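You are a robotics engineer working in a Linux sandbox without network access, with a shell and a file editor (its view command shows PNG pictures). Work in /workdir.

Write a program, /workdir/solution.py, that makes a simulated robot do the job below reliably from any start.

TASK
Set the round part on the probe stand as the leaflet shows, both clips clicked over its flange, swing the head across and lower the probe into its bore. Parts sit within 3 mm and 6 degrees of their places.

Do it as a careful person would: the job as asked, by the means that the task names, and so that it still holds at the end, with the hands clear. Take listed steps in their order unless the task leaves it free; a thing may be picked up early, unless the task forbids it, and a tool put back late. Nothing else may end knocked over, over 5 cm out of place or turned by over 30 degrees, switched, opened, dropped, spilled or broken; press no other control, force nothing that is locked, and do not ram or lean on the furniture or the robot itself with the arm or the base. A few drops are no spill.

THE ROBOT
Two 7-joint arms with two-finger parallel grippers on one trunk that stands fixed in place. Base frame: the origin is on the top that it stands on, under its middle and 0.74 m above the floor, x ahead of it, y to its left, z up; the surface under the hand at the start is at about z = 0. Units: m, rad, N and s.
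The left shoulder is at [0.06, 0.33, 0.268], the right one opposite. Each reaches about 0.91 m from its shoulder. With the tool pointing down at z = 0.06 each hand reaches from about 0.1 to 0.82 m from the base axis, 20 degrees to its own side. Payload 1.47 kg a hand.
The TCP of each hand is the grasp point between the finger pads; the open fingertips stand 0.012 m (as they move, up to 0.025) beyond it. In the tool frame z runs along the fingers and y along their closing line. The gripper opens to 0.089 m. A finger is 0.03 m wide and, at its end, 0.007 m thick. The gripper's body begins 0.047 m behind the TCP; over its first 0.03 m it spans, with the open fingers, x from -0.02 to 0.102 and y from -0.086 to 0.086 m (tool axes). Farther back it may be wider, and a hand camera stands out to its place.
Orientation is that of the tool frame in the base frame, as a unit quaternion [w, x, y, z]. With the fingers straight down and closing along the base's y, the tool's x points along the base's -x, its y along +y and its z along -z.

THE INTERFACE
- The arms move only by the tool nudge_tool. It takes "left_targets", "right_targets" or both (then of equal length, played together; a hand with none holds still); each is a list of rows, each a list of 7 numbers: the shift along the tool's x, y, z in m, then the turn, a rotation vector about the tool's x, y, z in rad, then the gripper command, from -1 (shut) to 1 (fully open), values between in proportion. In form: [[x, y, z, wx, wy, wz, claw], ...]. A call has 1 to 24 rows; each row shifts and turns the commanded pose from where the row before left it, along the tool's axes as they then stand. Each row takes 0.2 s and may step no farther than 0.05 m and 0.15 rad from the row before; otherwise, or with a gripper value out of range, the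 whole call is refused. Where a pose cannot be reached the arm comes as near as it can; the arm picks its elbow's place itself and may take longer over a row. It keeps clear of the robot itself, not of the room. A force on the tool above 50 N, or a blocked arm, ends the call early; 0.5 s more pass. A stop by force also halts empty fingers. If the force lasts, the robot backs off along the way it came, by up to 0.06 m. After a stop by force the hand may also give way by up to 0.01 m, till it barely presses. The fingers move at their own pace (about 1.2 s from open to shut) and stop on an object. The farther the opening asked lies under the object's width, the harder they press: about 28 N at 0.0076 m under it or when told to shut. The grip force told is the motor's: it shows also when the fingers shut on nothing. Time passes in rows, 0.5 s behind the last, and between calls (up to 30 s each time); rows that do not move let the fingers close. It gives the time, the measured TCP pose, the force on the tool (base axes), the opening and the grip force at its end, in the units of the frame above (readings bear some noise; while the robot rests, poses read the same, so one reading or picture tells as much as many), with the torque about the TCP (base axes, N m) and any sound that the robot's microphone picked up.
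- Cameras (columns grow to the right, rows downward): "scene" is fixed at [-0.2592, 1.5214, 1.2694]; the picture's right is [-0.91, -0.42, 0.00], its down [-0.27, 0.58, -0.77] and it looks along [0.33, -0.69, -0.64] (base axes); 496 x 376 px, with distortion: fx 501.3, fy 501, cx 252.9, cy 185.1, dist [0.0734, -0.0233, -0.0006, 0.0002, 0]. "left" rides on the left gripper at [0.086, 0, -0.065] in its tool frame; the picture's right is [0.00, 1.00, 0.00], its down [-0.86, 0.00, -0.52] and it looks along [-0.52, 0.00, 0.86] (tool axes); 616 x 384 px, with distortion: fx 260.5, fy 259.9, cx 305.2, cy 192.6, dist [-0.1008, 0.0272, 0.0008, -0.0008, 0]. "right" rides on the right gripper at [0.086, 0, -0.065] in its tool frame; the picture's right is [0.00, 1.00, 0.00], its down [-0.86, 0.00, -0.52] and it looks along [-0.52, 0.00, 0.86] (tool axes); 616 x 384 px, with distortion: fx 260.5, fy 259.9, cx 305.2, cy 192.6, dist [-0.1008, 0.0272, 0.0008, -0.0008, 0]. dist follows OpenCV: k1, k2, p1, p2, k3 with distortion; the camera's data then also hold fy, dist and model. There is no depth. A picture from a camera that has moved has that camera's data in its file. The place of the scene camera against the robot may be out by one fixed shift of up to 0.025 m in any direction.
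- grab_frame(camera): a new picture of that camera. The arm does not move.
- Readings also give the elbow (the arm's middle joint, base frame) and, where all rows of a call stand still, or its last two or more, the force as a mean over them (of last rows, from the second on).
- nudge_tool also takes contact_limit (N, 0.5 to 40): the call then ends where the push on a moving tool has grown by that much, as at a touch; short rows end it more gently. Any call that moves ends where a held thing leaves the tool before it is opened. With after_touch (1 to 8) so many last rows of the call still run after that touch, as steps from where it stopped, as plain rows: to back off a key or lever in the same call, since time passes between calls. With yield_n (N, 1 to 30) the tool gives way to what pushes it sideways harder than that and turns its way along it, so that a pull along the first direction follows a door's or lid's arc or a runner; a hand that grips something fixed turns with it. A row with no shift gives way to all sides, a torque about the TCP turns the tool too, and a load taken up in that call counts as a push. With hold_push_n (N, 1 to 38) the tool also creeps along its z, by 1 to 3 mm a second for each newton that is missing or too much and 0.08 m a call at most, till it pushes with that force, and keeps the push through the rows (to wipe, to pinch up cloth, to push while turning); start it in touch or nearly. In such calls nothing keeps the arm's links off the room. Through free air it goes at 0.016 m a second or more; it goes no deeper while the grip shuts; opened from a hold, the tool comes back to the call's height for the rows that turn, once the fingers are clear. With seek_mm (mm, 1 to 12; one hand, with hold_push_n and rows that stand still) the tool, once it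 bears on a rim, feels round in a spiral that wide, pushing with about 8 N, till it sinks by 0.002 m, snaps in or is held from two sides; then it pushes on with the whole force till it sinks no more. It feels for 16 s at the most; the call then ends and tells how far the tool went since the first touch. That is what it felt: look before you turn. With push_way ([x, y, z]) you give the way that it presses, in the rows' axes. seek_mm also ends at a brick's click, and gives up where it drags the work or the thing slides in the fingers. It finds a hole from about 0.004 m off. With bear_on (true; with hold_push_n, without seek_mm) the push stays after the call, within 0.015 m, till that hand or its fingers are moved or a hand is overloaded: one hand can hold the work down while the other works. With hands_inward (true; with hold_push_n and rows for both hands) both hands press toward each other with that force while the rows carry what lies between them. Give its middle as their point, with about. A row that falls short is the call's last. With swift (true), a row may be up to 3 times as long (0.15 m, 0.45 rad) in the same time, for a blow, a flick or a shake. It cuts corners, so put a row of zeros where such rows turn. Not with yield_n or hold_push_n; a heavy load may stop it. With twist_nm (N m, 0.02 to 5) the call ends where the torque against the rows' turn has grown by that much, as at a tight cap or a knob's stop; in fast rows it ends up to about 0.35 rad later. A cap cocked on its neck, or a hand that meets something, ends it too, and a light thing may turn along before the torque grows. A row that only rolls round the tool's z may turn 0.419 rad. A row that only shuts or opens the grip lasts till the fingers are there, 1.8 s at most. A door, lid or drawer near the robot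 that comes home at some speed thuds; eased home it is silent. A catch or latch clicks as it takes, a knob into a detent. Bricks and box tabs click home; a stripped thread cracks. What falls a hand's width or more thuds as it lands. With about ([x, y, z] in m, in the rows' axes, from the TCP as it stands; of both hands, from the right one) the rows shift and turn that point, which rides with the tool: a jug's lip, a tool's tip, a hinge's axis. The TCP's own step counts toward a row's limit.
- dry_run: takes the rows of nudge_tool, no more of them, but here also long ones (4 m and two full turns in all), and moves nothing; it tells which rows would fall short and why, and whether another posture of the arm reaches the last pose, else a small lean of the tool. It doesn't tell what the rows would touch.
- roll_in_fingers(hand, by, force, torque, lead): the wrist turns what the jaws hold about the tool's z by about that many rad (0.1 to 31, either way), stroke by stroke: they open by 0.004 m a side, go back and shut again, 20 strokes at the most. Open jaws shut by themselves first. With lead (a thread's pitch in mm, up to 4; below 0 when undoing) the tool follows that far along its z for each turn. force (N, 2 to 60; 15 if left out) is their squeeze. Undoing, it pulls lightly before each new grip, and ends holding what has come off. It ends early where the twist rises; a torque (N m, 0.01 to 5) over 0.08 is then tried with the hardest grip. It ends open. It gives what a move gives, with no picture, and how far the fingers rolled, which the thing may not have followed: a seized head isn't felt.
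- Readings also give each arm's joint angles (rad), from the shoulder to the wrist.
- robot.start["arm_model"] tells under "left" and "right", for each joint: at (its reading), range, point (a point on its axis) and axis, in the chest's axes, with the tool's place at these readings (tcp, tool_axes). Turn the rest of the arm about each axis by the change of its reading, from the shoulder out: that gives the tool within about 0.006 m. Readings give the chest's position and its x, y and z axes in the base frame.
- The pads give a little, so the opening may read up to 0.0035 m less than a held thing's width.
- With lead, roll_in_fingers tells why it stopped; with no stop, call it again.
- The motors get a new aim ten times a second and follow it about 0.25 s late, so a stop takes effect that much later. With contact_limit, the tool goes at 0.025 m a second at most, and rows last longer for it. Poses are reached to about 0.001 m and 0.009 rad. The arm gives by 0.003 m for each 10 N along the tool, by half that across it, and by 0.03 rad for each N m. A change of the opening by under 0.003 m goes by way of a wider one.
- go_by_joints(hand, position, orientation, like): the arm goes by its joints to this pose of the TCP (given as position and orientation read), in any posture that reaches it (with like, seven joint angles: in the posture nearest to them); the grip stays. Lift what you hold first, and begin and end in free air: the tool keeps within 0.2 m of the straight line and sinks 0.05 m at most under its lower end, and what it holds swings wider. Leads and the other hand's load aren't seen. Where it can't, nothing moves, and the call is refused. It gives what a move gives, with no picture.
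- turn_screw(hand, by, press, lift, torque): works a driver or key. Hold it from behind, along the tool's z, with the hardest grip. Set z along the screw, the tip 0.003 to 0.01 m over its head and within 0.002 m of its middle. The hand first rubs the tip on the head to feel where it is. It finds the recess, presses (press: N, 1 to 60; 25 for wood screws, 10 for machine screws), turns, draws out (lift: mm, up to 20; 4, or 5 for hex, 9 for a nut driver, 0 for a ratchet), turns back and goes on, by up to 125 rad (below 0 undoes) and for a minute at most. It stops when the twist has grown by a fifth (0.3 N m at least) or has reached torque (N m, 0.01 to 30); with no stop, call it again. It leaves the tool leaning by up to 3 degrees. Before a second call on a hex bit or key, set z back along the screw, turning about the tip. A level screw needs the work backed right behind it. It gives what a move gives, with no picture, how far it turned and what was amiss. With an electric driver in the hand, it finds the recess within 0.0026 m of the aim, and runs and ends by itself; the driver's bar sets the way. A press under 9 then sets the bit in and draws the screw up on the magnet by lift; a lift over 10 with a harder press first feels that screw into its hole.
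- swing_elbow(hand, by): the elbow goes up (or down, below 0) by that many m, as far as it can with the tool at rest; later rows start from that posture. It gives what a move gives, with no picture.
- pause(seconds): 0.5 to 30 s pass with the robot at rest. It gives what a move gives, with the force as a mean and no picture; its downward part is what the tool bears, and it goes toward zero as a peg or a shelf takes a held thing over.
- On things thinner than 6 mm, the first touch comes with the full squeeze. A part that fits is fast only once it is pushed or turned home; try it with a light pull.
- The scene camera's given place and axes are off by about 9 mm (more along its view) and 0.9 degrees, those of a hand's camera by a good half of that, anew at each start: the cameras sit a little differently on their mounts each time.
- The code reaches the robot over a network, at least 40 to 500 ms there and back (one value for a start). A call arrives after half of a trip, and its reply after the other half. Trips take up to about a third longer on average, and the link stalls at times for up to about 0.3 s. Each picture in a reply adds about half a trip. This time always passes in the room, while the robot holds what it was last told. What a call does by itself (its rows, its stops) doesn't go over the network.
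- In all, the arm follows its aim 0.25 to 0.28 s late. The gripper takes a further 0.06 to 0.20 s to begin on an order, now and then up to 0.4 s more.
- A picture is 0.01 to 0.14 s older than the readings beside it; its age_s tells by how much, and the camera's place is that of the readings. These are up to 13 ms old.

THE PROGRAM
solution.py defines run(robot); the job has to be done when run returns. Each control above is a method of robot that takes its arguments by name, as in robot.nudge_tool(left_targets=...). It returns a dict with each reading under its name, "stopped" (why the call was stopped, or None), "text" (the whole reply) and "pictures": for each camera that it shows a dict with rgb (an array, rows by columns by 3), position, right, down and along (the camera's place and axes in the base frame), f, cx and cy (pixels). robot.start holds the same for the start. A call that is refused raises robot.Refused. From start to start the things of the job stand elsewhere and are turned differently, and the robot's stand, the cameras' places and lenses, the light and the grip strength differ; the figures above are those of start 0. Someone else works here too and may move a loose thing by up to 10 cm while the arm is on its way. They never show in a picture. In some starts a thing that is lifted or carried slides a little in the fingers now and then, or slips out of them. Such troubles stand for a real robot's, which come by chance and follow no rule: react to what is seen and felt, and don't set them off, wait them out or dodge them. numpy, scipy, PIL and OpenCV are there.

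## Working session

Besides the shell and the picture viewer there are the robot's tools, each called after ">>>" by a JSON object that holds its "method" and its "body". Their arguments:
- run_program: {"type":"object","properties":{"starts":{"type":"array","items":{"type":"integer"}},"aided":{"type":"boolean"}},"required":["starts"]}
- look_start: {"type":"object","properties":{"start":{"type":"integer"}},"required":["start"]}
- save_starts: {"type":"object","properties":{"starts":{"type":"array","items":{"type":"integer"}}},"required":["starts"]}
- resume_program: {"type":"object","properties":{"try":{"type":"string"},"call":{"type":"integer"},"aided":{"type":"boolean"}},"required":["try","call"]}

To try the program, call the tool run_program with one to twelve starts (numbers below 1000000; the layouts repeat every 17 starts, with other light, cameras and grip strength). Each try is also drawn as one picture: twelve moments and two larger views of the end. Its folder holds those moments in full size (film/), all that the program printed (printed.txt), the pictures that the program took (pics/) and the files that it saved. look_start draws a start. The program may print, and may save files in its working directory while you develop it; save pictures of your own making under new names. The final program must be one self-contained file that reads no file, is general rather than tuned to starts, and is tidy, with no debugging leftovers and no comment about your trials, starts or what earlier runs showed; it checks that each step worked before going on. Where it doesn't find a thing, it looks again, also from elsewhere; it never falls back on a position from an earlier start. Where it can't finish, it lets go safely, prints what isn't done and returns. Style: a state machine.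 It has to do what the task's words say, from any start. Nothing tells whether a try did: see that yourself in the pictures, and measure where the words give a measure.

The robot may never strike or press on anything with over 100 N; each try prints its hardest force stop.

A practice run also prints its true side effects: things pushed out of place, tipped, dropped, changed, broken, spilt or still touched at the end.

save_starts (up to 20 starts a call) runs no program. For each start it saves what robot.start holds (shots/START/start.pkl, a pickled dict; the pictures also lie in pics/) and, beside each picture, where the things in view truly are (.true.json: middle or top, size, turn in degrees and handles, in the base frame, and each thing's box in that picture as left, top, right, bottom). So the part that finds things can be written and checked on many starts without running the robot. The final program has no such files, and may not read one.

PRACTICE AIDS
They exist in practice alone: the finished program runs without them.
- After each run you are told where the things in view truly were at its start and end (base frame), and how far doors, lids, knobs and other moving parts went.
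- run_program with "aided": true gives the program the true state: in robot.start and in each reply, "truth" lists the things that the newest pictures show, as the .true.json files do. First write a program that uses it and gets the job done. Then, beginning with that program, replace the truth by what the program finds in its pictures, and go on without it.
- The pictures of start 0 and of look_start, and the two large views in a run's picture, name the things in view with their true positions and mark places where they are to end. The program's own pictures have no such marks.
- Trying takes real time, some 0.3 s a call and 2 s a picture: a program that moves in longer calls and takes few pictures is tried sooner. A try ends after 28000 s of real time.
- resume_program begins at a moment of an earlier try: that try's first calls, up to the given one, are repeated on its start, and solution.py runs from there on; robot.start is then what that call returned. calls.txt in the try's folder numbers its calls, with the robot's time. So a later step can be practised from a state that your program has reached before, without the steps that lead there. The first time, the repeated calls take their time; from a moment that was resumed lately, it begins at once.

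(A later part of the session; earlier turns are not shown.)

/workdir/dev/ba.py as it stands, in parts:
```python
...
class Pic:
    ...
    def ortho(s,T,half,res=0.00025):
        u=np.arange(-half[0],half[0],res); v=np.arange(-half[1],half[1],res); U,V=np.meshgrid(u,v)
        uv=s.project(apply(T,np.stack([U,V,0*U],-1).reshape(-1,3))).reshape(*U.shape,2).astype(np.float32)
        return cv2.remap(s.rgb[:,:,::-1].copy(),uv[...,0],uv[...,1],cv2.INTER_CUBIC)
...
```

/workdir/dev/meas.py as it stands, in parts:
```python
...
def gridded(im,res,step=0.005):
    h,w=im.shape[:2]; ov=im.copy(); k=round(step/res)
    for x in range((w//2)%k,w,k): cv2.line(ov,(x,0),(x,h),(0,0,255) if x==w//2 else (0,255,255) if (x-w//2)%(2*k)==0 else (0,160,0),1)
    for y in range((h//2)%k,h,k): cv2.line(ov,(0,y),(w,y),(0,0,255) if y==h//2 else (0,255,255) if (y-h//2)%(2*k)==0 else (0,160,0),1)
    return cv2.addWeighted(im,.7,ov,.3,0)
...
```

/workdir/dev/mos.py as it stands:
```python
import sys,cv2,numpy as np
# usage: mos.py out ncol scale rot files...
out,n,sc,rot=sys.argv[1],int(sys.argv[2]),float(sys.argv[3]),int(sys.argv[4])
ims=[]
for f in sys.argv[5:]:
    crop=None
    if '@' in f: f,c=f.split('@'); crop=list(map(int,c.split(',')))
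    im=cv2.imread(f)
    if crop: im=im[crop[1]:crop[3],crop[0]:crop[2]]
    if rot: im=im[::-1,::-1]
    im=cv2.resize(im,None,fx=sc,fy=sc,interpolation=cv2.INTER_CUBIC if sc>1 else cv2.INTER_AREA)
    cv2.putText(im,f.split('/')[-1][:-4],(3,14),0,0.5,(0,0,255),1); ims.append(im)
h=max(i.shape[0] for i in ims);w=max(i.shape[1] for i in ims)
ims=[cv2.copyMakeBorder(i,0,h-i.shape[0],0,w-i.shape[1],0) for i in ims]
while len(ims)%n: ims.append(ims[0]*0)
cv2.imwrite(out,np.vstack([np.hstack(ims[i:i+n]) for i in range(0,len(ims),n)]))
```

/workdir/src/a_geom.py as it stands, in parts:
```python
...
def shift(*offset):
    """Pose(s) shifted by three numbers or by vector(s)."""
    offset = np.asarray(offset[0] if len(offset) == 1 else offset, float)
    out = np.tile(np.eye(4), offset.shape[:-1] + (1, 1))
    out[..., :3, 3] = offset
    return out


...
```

>>> {"method": "run_program", "body": {"starts": [1,5,8,12], "aided": true}}

```text
start 1: the program ran to its end; ended at 36 s after 17 calls; force stops 0; side effects: none; picture: runs/011_start1/film.png
truly, at the start (base frame, m): glass insert middle [0.248, 0.472, 0.007], turned -74.0 degrees; round part middle [0.412, 0.451, 0.012], turned 124.0 degrees; centring pin middle [0.135, 0.239, 0.019], turned 46.0 degrees; centring pin middle [0.434, 0.239, 0.019], turned -155.0 degrees; centring pin middle [0.364, 0.024, 0.019], turned -148.0 degrees; stage clip middle [0.167, 0.078, 0.007], turned 103.0 degrees; stage clip middle [0.134, 0.111, 0.007], turned -176.0 degrees; small probe head middle [0.37, 0.4, 0.2], slid to 0.0 (shut 0.0, open 0.05); clear window ring middle [0.436, -0.129, 0.004], turned 90.0 degrees; swivel column middle [0.386, 0.318, 0.118], turned to 0.0 degrees (shut 0.0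, open 90.0); leaflet middle [0.609, 0.245, 0.133], turned -94.0 degrees; blue bezel middle [0.276, -0.112, 0.004], turned -90.0 degrees; pin holder middle [0.229, 0.129, 0.01], turned -60.0 degrees; leaflet middle [0.393, 0.785, 0.133], turned -90.0 degrees; leaflet middle [0.623, -0.315, 0.133], turned -90.0 degrees; mandrel holder middle [0.139, 0.577, 0.01], turned -90.0 degrees
truly, at the end (base frame, m): glass insert middle [0.248, 0.472, 0.007], turned -74.0 degrees; round part middle [0.412, 0.451, 0.012], turned 124.0 degrees; centring pin middle [0.135, 0.239, 0.019], turned 46.0 degrees; centring pin middle [0.434, 0.239, 0.019], turned -155.0 degrees; centring pin middle [0.364, 0.024, 0.019], turned -148.0 degrees; stage clip middle [0.167, 0.078, 0.007], turned 103.0 degrees; stage clip middle [0.134, 0.111, 0.007], turned -176.0 degrees; leaflet middle [0.393, 0.785, 0.133], turned -90.0 degrees; small probe head middle [0.37, 0.4, 0.2], slid to 0.0 (shut 0.0, open 0.05); datum ball middle [0.22, 0.604, 0.031], turned 90.0 degrees; datum ball middle [0.166, 0.604, 0.031], turned 90.0 degrees; inspection pallet middle [0.159, 0.785, 0.037], turned -90.0 degrees; datum ball middle [0.166, 0.55, 0.031], turned 90.0 degrees; blue mandrel middle [0.112, 0.604, 0.025], turned 90.0 degrees; mandrel holder middle [0.139, 0.577, 0.01], turned -90.0 degrees; blue mandrel middle [0.112, 0.55, 0.025], turned 90.0 degrees
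truly, parts that move: small probe head slides from 0 (shut) to 50 (open) mm: 0 at the start, 0 to 0 on the way, 0 at the end; swivel column turns from 0 (shut) to 90 (open) degrees: 0 at the start, 0 to 0 on the way, 0 at the end
begin 6449.29421544075
0 [-1.8 -0.   0.8  1.7 -0.3  1.6  2.2] 0.15 3.8 2.0 9.1
1 [-1.9 -0.2  0.7  1.9  0.5  1.2 -1.2] 0.15 5.8 3.1 14.2
2 [-0.8  0.5  1.3  1.4 -0.2  1.9 -2.6] 0.01 3.2 1.9 17.1
3 [ 0.4 -0.4  0.2  2.1  0.3  1.8 -2.6] 0.01 2.9 2.9 19.7
4 [-1.1 -0.5  0.6  2.1  0.1  1.8  2.6] 0.0 7.9 3.2 26.7
5 [ 0.1 -0.7  0.1  2.2 -0.1  1.7 -1.4] 0.03 5.9 3.7 32.3
6 [-0.4  0.1 -0.7  1.5  0.1  1.7  0.5] 0.06 4.1 2.7 35.6
end 6510.562124490738

start 5: the program ran to its end; ended at 39 s after 18 calls; force stops 0; side effects: none; picture: runs/011_start5/film.png
truly, at the start (base frame, m): glass insert middle [0.112, 0.231, 0.007], turned 2.0 degrees; round part middle [0.357, 0.496, 0.012], turned -131.0 degrees; centring pin middle [0.417, 0.164, 0.019], turned -115.0 degrees; centring pin middle [0.163, 0.271, 0.019], turned 70.0 degrees; centring pin middle [0.097, 0.116, 0.019], turned -163.0 degrees; stage clip middle [0.361, 0.089, 0.007], turned -101.0 degrees; stage clip middle [0.162, 0.159, 0.007], turned 26.0 degrees; datum ball middle [0.166, 0.604, 0.031], turned 90.0 degrees; datum ball middle [0.22, 0.604, 0.031], turned 90.0 degrees; inspection pallet middle [0.159, 0.785, 0.037], turned -90.0 degrees; leaflet middle [0.571, 0.224, 0.133], turned -87.0 degrees; blue mandrel middle [0.112, 0.604, 0.025], turned 90.0 degrees; leaflet middle [0.392, 0.785, 0.133], turned -90.0 degrees; datum ball middle [0.166, 0.55, 0.031], turned 90.0 degrees; blue mandrel middle [0.058, 0.604, 0.025], turned 90.0 degrees; mandrel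 holder middle [0.139, 0.577, 0.01], turned -90.0 degrees
truly, at the end (base frame, m): glass insert middle [0.112, 0.231, 0.007], turned 2.0 degrees; round part middle [0.357, 0.496, 0.012], turned -131.0 degrees; centring pin middle [0.417, 0.164, 0.019], turned -115.0 degrees; centring pin middle [0.163, 0.271, 0.019], turned 70.0 degrees; centring pin middle [0.097, 0.116, 0.019], turned -163.0 degrees; stage clip middle [0.361, 0.089, 0.007], turned -101.0 degrees; stage clip middle [0.162, 0.159, 0.007], turned 26.0 degrees; leaflet middle [0.392, 0.785, 0.133], turned -90.0 degrees; small probe head middle [0.37, 0.4, 0.2], slid to 0.0 (shut 0.0, open 0.05); datum ball middle [0.22, 0.604, 0.031], turned 90.0 degrees; datum ball middle [0.166, 0.604, 0.031], turned 90.0 degrees; inspection pallet middle [0.159, 0.785, 0.037], turned -90.0 degrees; datum ball middle [0.166, 0.55, 0.031], turned 90.0 degrees; blue mandrel middle [0.112, 0.604, 0.025], turned 90.0 degrees; mandrel holder middle [0.139, 0.577, 0.01], turned -90.0 degrees; blue mandrel middle [0.112, 0.55, 0.025], turned 90.0 degrees
truly, parts that move: swivel column turns from 0 (shut) to 90 (open) degrees: 0 at the start, 0 to 0 on the way, 0 at the end; small probe head slides from 0 (shut) to 50 (open) mm: 0 at the start, 0 to 0 on the way, 0 at the end
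begin 6445.93656206131
0 [-1.8 -0.   0.8  1.7 -0.3  1.6  2.2] 0.14 3.0 2.2 9.4
1 [-1.9 -0.2  0.7  1.9  0.5  1.2 -1.2] 0.14 4.9 3.1 14.7
2 [-0.8  0.5  1.3  1.4 -0.2  1.9 -2.6] 0.02 2.8 2.1 17.7
3 [ 0.4 -0.4  0.2  2.1  0.3  1.8 -2.6] 0.0 5.5 2.0 21.6
4 [-1.1 -0.5  0.6  2.1  0.1  1.8  2.6] 0.01 8.6 3.3 28.9
5 [ 0.1 -0.7  0.1  2.2 -0.1  1.7 -1.4] 0.03 7.5 3.7 34.8
6 [-0.4  0.1 -0.7  1.5  0.1  1.7  0.5] 0.05 3.9 2.7 38.6
end 6510.077312707901

start 8: the program ran to its end; ended at 37 s after 17 calls; force stops 0; side effects: none; picture: runs/011_start8/film.png
truly, at the start (base frame, m): glass insert middle [0.379, 0.482, 0.007], turned 31.0 degrees; round part middle [0.168, 0.769, 0.012], turned -67.0 degrees; centring pin middle [0.238, 0.523, 0.012], turned -69.0 degrees; centring pin middle [0.309, 0.311, 0.019], turned 180.0 degrees; centring pin middle [0.272, 0.348, 0.006], turned 166.0 degrees; stage clip middle [0.244, 0.33, 0.007], turned -178.0 degrees; stage clip middle [0.154, 0.651, 0.007], turned -67.0 degrees; leaflet middle [0.623, -0.015, 0.133], turned -90.0 degrees; clear window ring middle [0.436, 0.171, 0.004], turned 90.0 degrees; lamp housing middle [0.292, -0.015, 0.037], turned -90.0 degrees; small probe head middle [0.37, 0.7, 0.2], slid to 0.0 (shut 0.0, open 0.05); blue mandrel middle [0.058, 0.85, 0.025], turned 90.0 degrees; blue mandrel middle [0.112, 0.85, 0.025], turned 90.0 degrees; blue bezel middle [0.276, 0.188, 0.004], turned -90.0 degrees; datum ball middle [0.166, 0.85, 0.031], turned 90.0 degrees; blue mandrel middle [0.058, 0.904, 0.025], turned 90.0 degrees
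truly, at the end (base frame, m): glass insert middle [0.379, 0.482, 0.007], turned 31.0 degrees; round part middle [0.168, 0.769, 0.012], turned -67.0 degrees; centring pin middle [0.238, 0.523, 0.012], turned -69.0 degrees; centring pin middle [0.309, 0.311, 0.019], turned 180.0 degrees; centring pin middle [0.272, 0.348, 0.006], turned 166.0 degrees; stage clip middle [0.244, 0.33, 0.007], turned -178.0 degrees; stage clip middle [0.154, 0.651, 0.007], turned -67.0 degrees; small probe head middle [0.37, 0.7, 0.2], slid to 0.0 (shut 0.0, open 0.05); swivel column middle [0.386, 0.618, 0.118], turned to 0.0 degrees (shut 0.0, open 90.0); datum ball middle [0.166, 0.85, 0.031], turned 90.0 degrees; datum ball middle [0.22, 0.904, 0.031], turned 90.0 degrees; datum ball middle [0.166, 0.904, 0.031], turned 90.0 degrees; blue mandrel middle [0.112, 0.85, 0.025], turned 90.0 degrees; mandrel holder middle [0.139, 0.877, 0.01], turned -90.0 degrees
truly, parts that move: small probe head slides from 0 (shut) to 50 (open) mm: 0 at the start, 0 to 0 on the way, 0 at the end; swivel column turns from 0 (shut) to 90 (open) degrees: 0 at the start, 0 to 0 on the way, 0 at the end
begin 6451.620718002319
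0 [-1.8 -0.   0.8  1.7 -0.3  1.6  2.2] 0.19 3.3 2.0 9.0
1 [-1.9 -0.2  0.7  1.9  0.5  1.2 -1.2] 0.08 5.5 2.8 14.2
2 [-0.8  0.5  1.3  1.4 -0.2  1.9 -2.6] 0.01 2.8 3.0 17.1
3 [ 0.4 -0.4  0.2  2.1  0.3  1.8 -2.6] 0.0 3.3 2.9 19.8
4 [-1.1 -0.5  0.6  2.1  0.1  1.8  2.6] 0.01 8.8 2.9 26.9
5 [ 0.1 -0.7  0.1  2.2 -0.1  1.7 -1.4] 0.03 7.1 3.1 32.7
6 [-0.4  0.1 -0.7  1.5  0.1  1.7  0.5] 0.05 4.0 2.7 36.1
end 6514.223285675049

start 12: the program ran to its end; ended at 36 s after 17 calls; force stops 0; side effects: none; picture: runs/011_start12/film.png
truly, at the start (base frame, m): glass insert middle [0.219, 0.529, 0.007], turned 157.0 degrees; round part middle [0.077, 0.488, 0.012], turned -31.0 degrees; centring pin middle [0.237, 0.14, 0.019], turned 132.0 degrees; centring pin middle [0.141, 0.211, 0.019], turned -44.0 degrees; centring pin middle [0.477, 0.352, 0.019], turned 106.0 degrees; stage clip middle [0.145, 0.457, 0.01], turned -26.0 degrees; stage clip middle [0.187, 0.274, 0.007], turned -176.0 degrees; blue mandrel middle [0.058, 0.704, 0.025], turned 90.0 degrees; blue mandrel middle [0.112, 0.704, 0.025], turned 90.0 degrees; blue mandrel middle [0.058, 0.65, 0.025], turned 90.0 degrees; carrying knob middle [-0.01, 0.718, 0.02], turned 90.0 degrees; datum ball middle [0.166, 0.704, 0.031], turned 90.0 degrees; blue mandrel middle [0.112, 0.65, 0.025], turned 90.0 degrees; carrying knob middle [-0.01, 0.78, 0.02], turned 90.0 degrees; datum ball middle [0.166, 0.65, 0.031], turned 90.0 degrees; mandrel holder middle [0.139, 0.677, 0.01], turned -90.0 degrees
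truly, at the end (base frame, m): glass insert middle [0.219, 0.529, 0.007], turned 157.0 degrees; round part middle [0.077, 0.488, 0.012], turned -31.0 degrees; centring pin middle [0.237, 0.14, 0.019], turned 132.0 degrees; centring pin middle [0.141, 0.211, 0.019], turned -44.0 degrees; centring pin middle [0.477, 0.352, 0.019], turned 106.0 degrees; stage clip middle [0.145, 0.457, 0.01], turned -26.0 degrees; stage clip middle [0.187, 0.274, 0.007], turned -176.0 degrees; small probe head middle [0.37, 0.5, 0.2], slid to 0.0 (shut 0.0, open 0.05); leaflet middle [0.393, 0.885, 0.133], turned -90.0 degrees; datum ball middle [0.22, 0.704, 0.031], turned 90.0 degrees; datum ball middle [0.166, 0.704, 0.031], turned 90.0 degrees; datum ball middle [0.166, 0.65, 0.031], turned 90.0 degrees; swivel column middle [0.386, 0.418, 0.118], turned to 0.0 degrees (shut 0.0, open 90.0); blue mandrel middle [0.112, 0.704, 0.025], turned 90.0 degrees; blue mandrel middle [0.112, 0.65, 0.025], turned 90.0 degrees; mandrel holder middle [0.139, 0.677, 0.01], turned -90.0 degrees
truly, parts that move: small probe head slides from 0 (shut) to 50 (open) mm: 0 at the start, 0 to 0 on the way, 0 at the end; swivel column turns from 0 (shut) to 90 (open) degrees: 0 at the start, 0 to 0 on the way, 0 at the end
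begin 6451.43000459671
0 [-1.8 -0.   0.8  1.7 -0.3  1.6  2.2] 0.14 4.0 1.8 9.3
1 [-1.8 -0.2  0.7  1.9  0.5  1.2 -1.2] 0.07 5.2 3.2 14.9
2 [-0.8  0.5  1.3  1.4 -0.2  1.9 -2.6] 0.01 3.2 1.9 17.6
3 [ 0.4 -0.4  0.2  2.1  0.3  1.8 -2.6] 0.0 2.9 2.9 20.0
4 [-1.1 -0.5  0.6  2.1  0.1  1.8  2.6] 0.01 8.6 2.7 26.9
5 [ 0.1 -0.7  0.1  2.2 -0.1  1.7 -1.4] 0.03 7.0 3.5 32.4
6 [-0.4  0.1 -0.7  1.5  0.1  1.7  0.5] 0.06 4.2 2.6 35.7
end 6512.507623434067
```

```bash
cd /workdir && python dev/mos.py pics/m.png 3 0.85 1 runs/011_start1/v0[0-6].png 2>/dev/null; python - <<'E'
import pickle,glob,cv2
for f in glob.glob('/workdir/runs/011_*/v*.pkl'):
    cv2.imwrite(f[:-4]+'.png',pickle.load(open(f,'rb'))['pic']['rgb'][:,:,::-1])
E
python dev/mos.py pics/m.png 3 0.85 0 runs/011_start1/v0[0-6].png runs/011_start8/v0[2-6].png
```

```text
(no output)
```

View /workdir/pics/m.png

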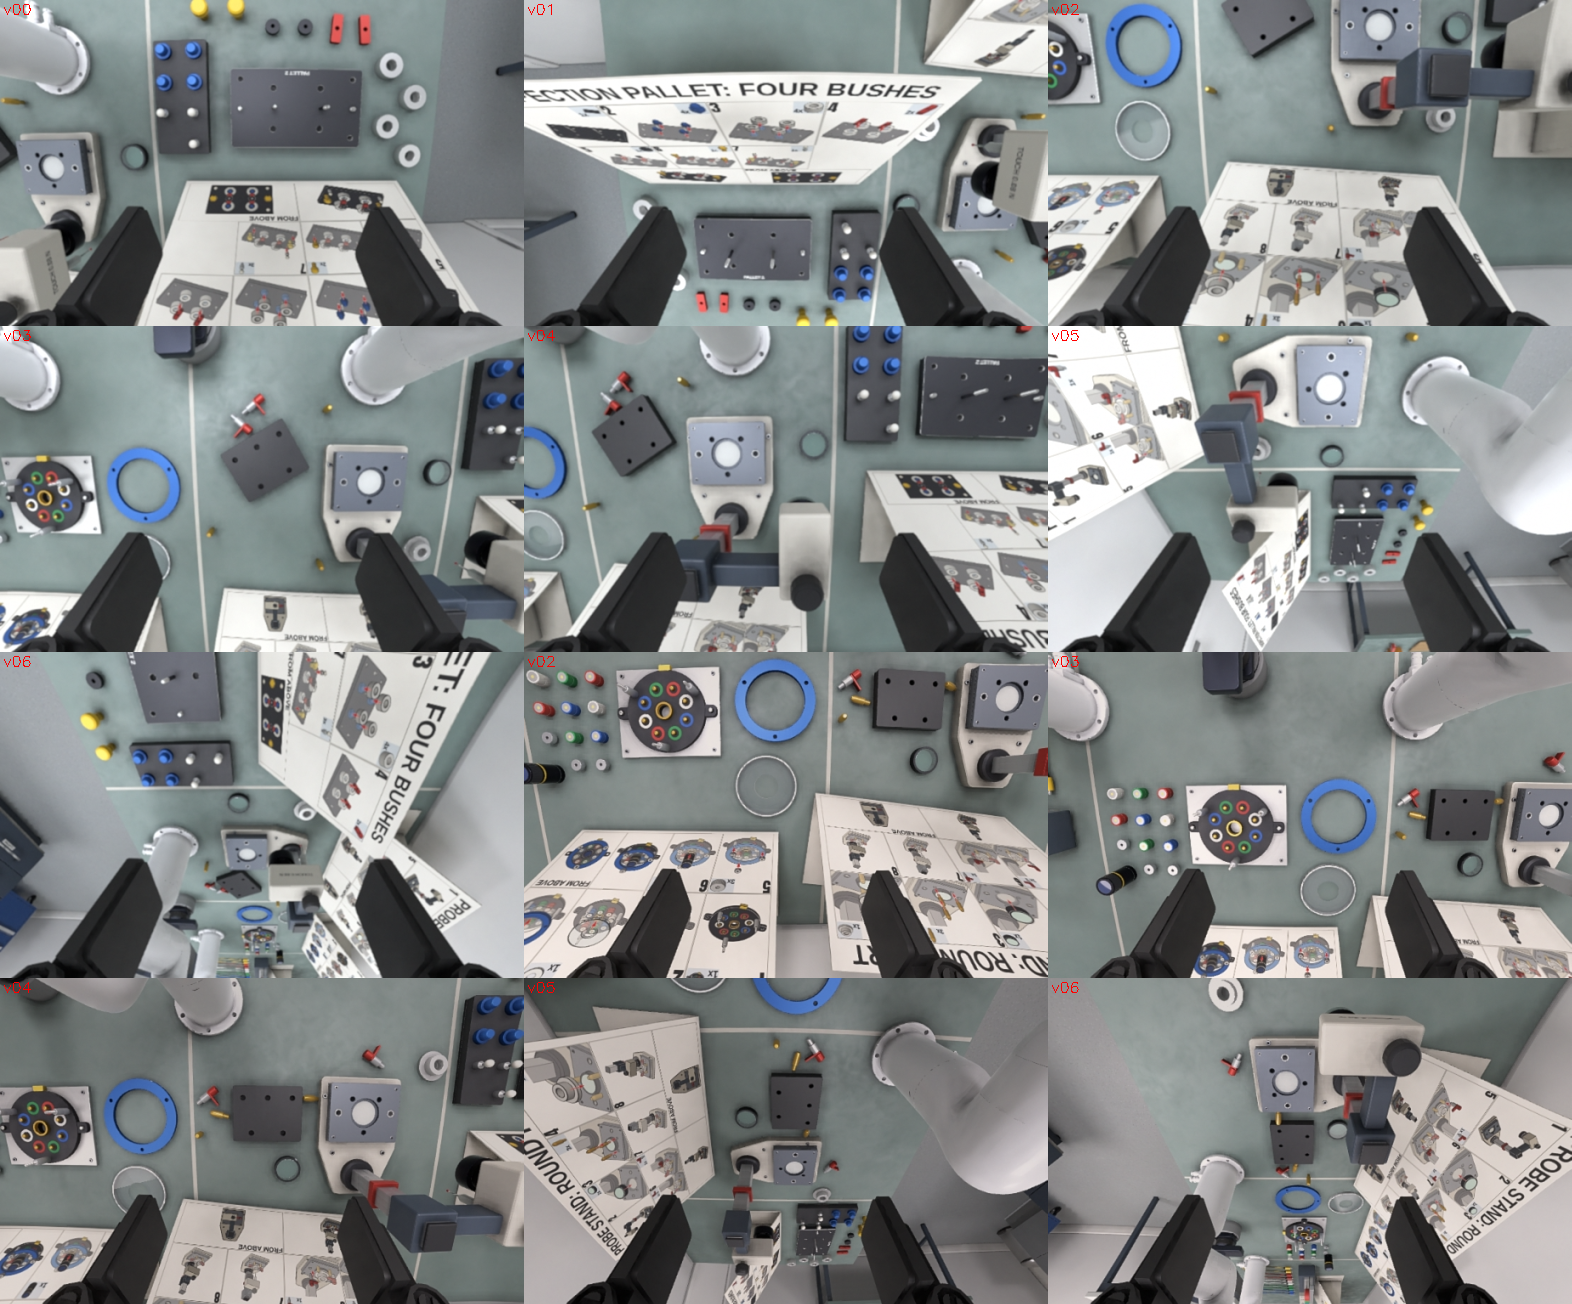

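```bash
cd /workdir && cat > t.py <<'E'
from dev.ba import *
from dev.truths import truth
def feats(rgb):
    l=np.log(rgb.astype(np.float32)+4); return np.stack([l.mean(-1),l[...,1]-(l[...,0]+l[...,2])/2,l[...,0]-l[...,2]],-1)
ims=[]
for f in ['runs/011_start1/v03.pkl','runs/011_start8/v04.pkl','runs/011_start5/v04.pkl','runs/011_start12/v04.pkl','runs/010_start0/v05.pkl','runs/010_start0/v16.pkl']:
    p=Pic(f); F=feats(cv2.GaussianBlur(p.rgb,(0,0),0.8))
    H,a,b=np.histogram2d(F[...,1].ravel(),F[...,2].ravel(),bins=(np.arange(-.2,.3,.005),np.arange(-.5,.5,.01)))
    H=ndimage.gaussian_filter(H,2); pk=(H==ndimage.maximum_filter(H,7))&(H>H.max()*0.1)
    print(f,[(round(a[i],3),round(b[j],2),int(H[i,j])) for i,j in zip(*np.nonzero(pk))])
    i,j=max(zip(*np.nonzero(pk))); g0,t0=a[i],b[j]
    m=(np.abs(F[...,1]-g0)<.02)&(np.abs(F[...,2]-t0)<.05); l0=np.median(F[...,0][m]); print('   L',l0,np.percentile(F[...,0][m]-l0,[1,10,90,99]))
    v=np.hstack([np.clip((F[...,0]-l0)*100+128,0,255),np.clip((F[...,1]-g0)*900+170,0,255),np.clip((F[...,2]-t0)*300+128,0,255)]).astype(np.uint8)
    ims.append(v)
cv2.imwrite('pics/a.png',cv2.resize(np.vstack(ims),None,fx=.8,fy=.8,interpolation=cv2.INTER_AREA))
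E
python t.py
```

```text
runs/011_start1/v03.pkl [(np.float64(0.0), np.float64(-0.04), 1115), (np.float64(0.055), np.float64(-0.11), 3039)]
   L 4.97773 [-0.544 -0.202  0.157  0.233]
runs/011_start8/v04.pkl [(np.float64(-0.01), np.float64(0.07), 1374), (np.float64(0.035), np.float64(-0.05), 2978)]
   L 4.7870016 [-0.624 -0.189  0.142  0.192]
runs/011_start5/v04.pkl [(np.float64(0.005), np.float64(0.01), 1704), (np.float64(0.055), np.float64(-0.11), 2269)]
   L 4.8966804 [-0.723 -0.247  0.081  0.124]
runs/011_start12/v04.pkl [(np.float64(-0.01), np.float64(0.0), 1464), (np.float64(0.035), np.float64(-0.13), 2503)]
   L 4.9138355 [-0.7   -0.242  0.088  0.154]
runs/010_start0/v05.pkl [(np.float64(-0.025), np.float64(0.02), 521), (np.float64(-0.015), np.float64(0.13), 702), (np.float64(0.01), np.float64(0.18), 705), (np.float64(0.06), np.float64(0.07), 3100)]
   L 4.8614974 [-0.688 -0.327  0.112  0.144]
runs/010_start0/v16.pkl [(np.float64(-0.015), np.float64(0.12), 1126), (np.float64(0.06), np.float64(0.08), 3276)]
   L 4.832395 [-0.669 -0.225  0.106  0.182]
```

View /workdir/pics/a.png

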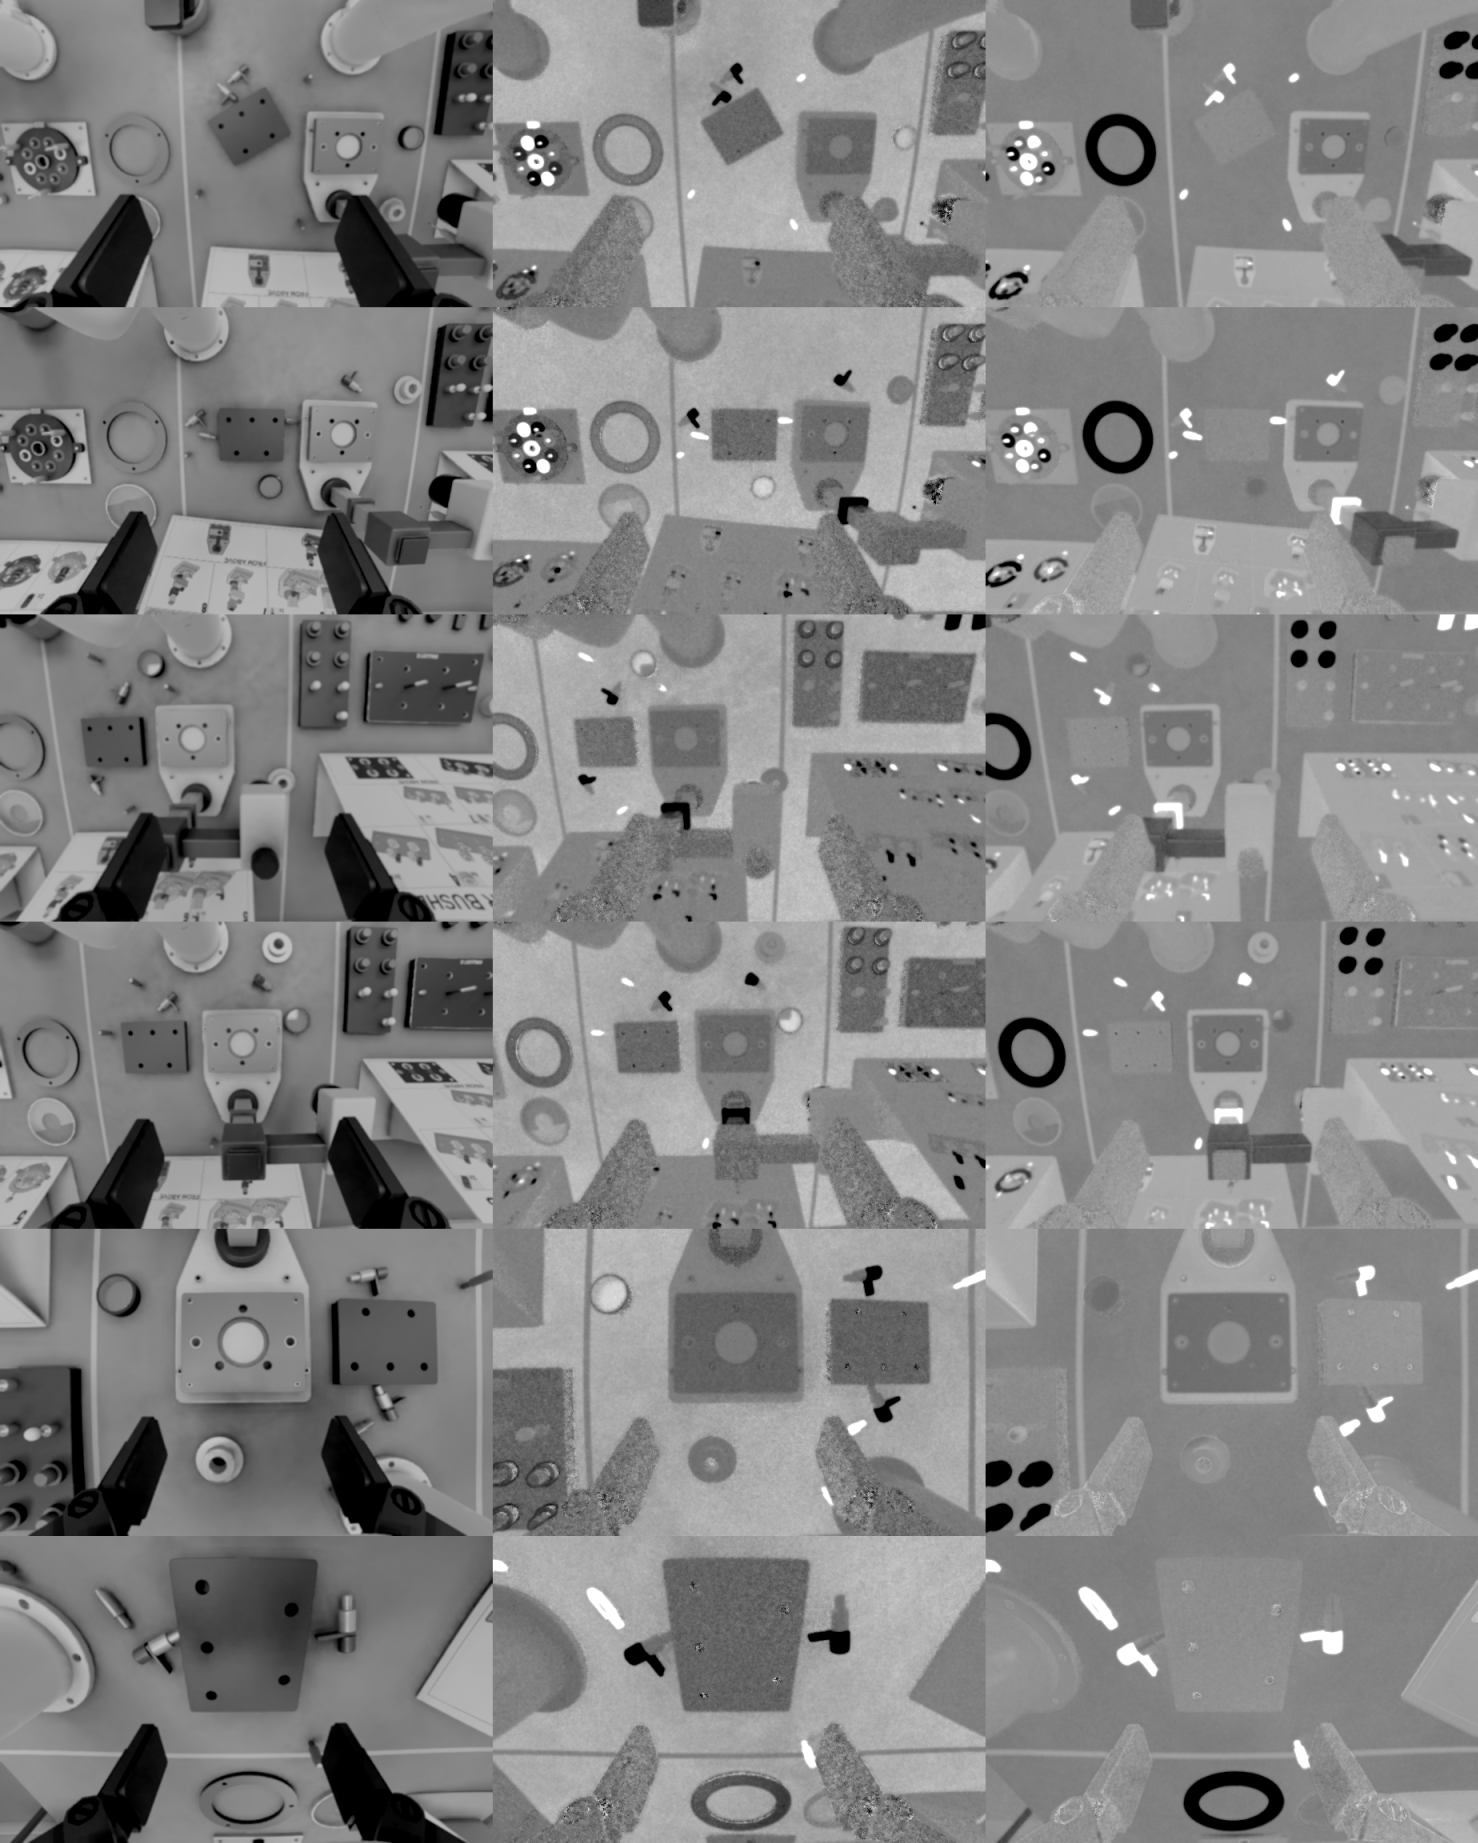

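```bash
cd /workdir && python - <<'E'
from dev.meas import *
r=0.0001
p=P('v23'); q=P('v01'); s=P('v05'); t=P('v06')
ims=[gridded(p.ortho(shift(.126,.548,.024),(.035,.035),r),r),gridded(p.ortho(shift(.126,.548,.008),(.035,.035),r),r),gridded(t.ortho(shift(.332,.675,.014),(.035,.035),r),r)]
cv2.imwrite('pics/a.png',np.hstack(ims))
E
```

```text
(no output)
```

View /workdir/pics/a.png

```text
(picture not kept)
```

```bash
cd /workdir && ls src dev runs && wc -l src/*
```

```text
dev:
ba.py
collect1.py
corr0.npy
dbg.py
kin0.py
lib0.py
meas.py
mos.py
o.sh
plan0.py
truths.py
view.py

runs:
002_start0
003_start0
004_start0
005_start0
006_start0
007_start1
008_start1
009_start8
010_start0
011_start1
011_start12
011_start5
011_start8

src:
a_geom.py
b_arm.py
c_things.py
d_world.py
e_motion.py
  138 src/a_geom.py
  127 src/b_arm.py
   14 src/c_things.py
   42 src/d_world.py
  170 src/e_motion.py
  491 total
```

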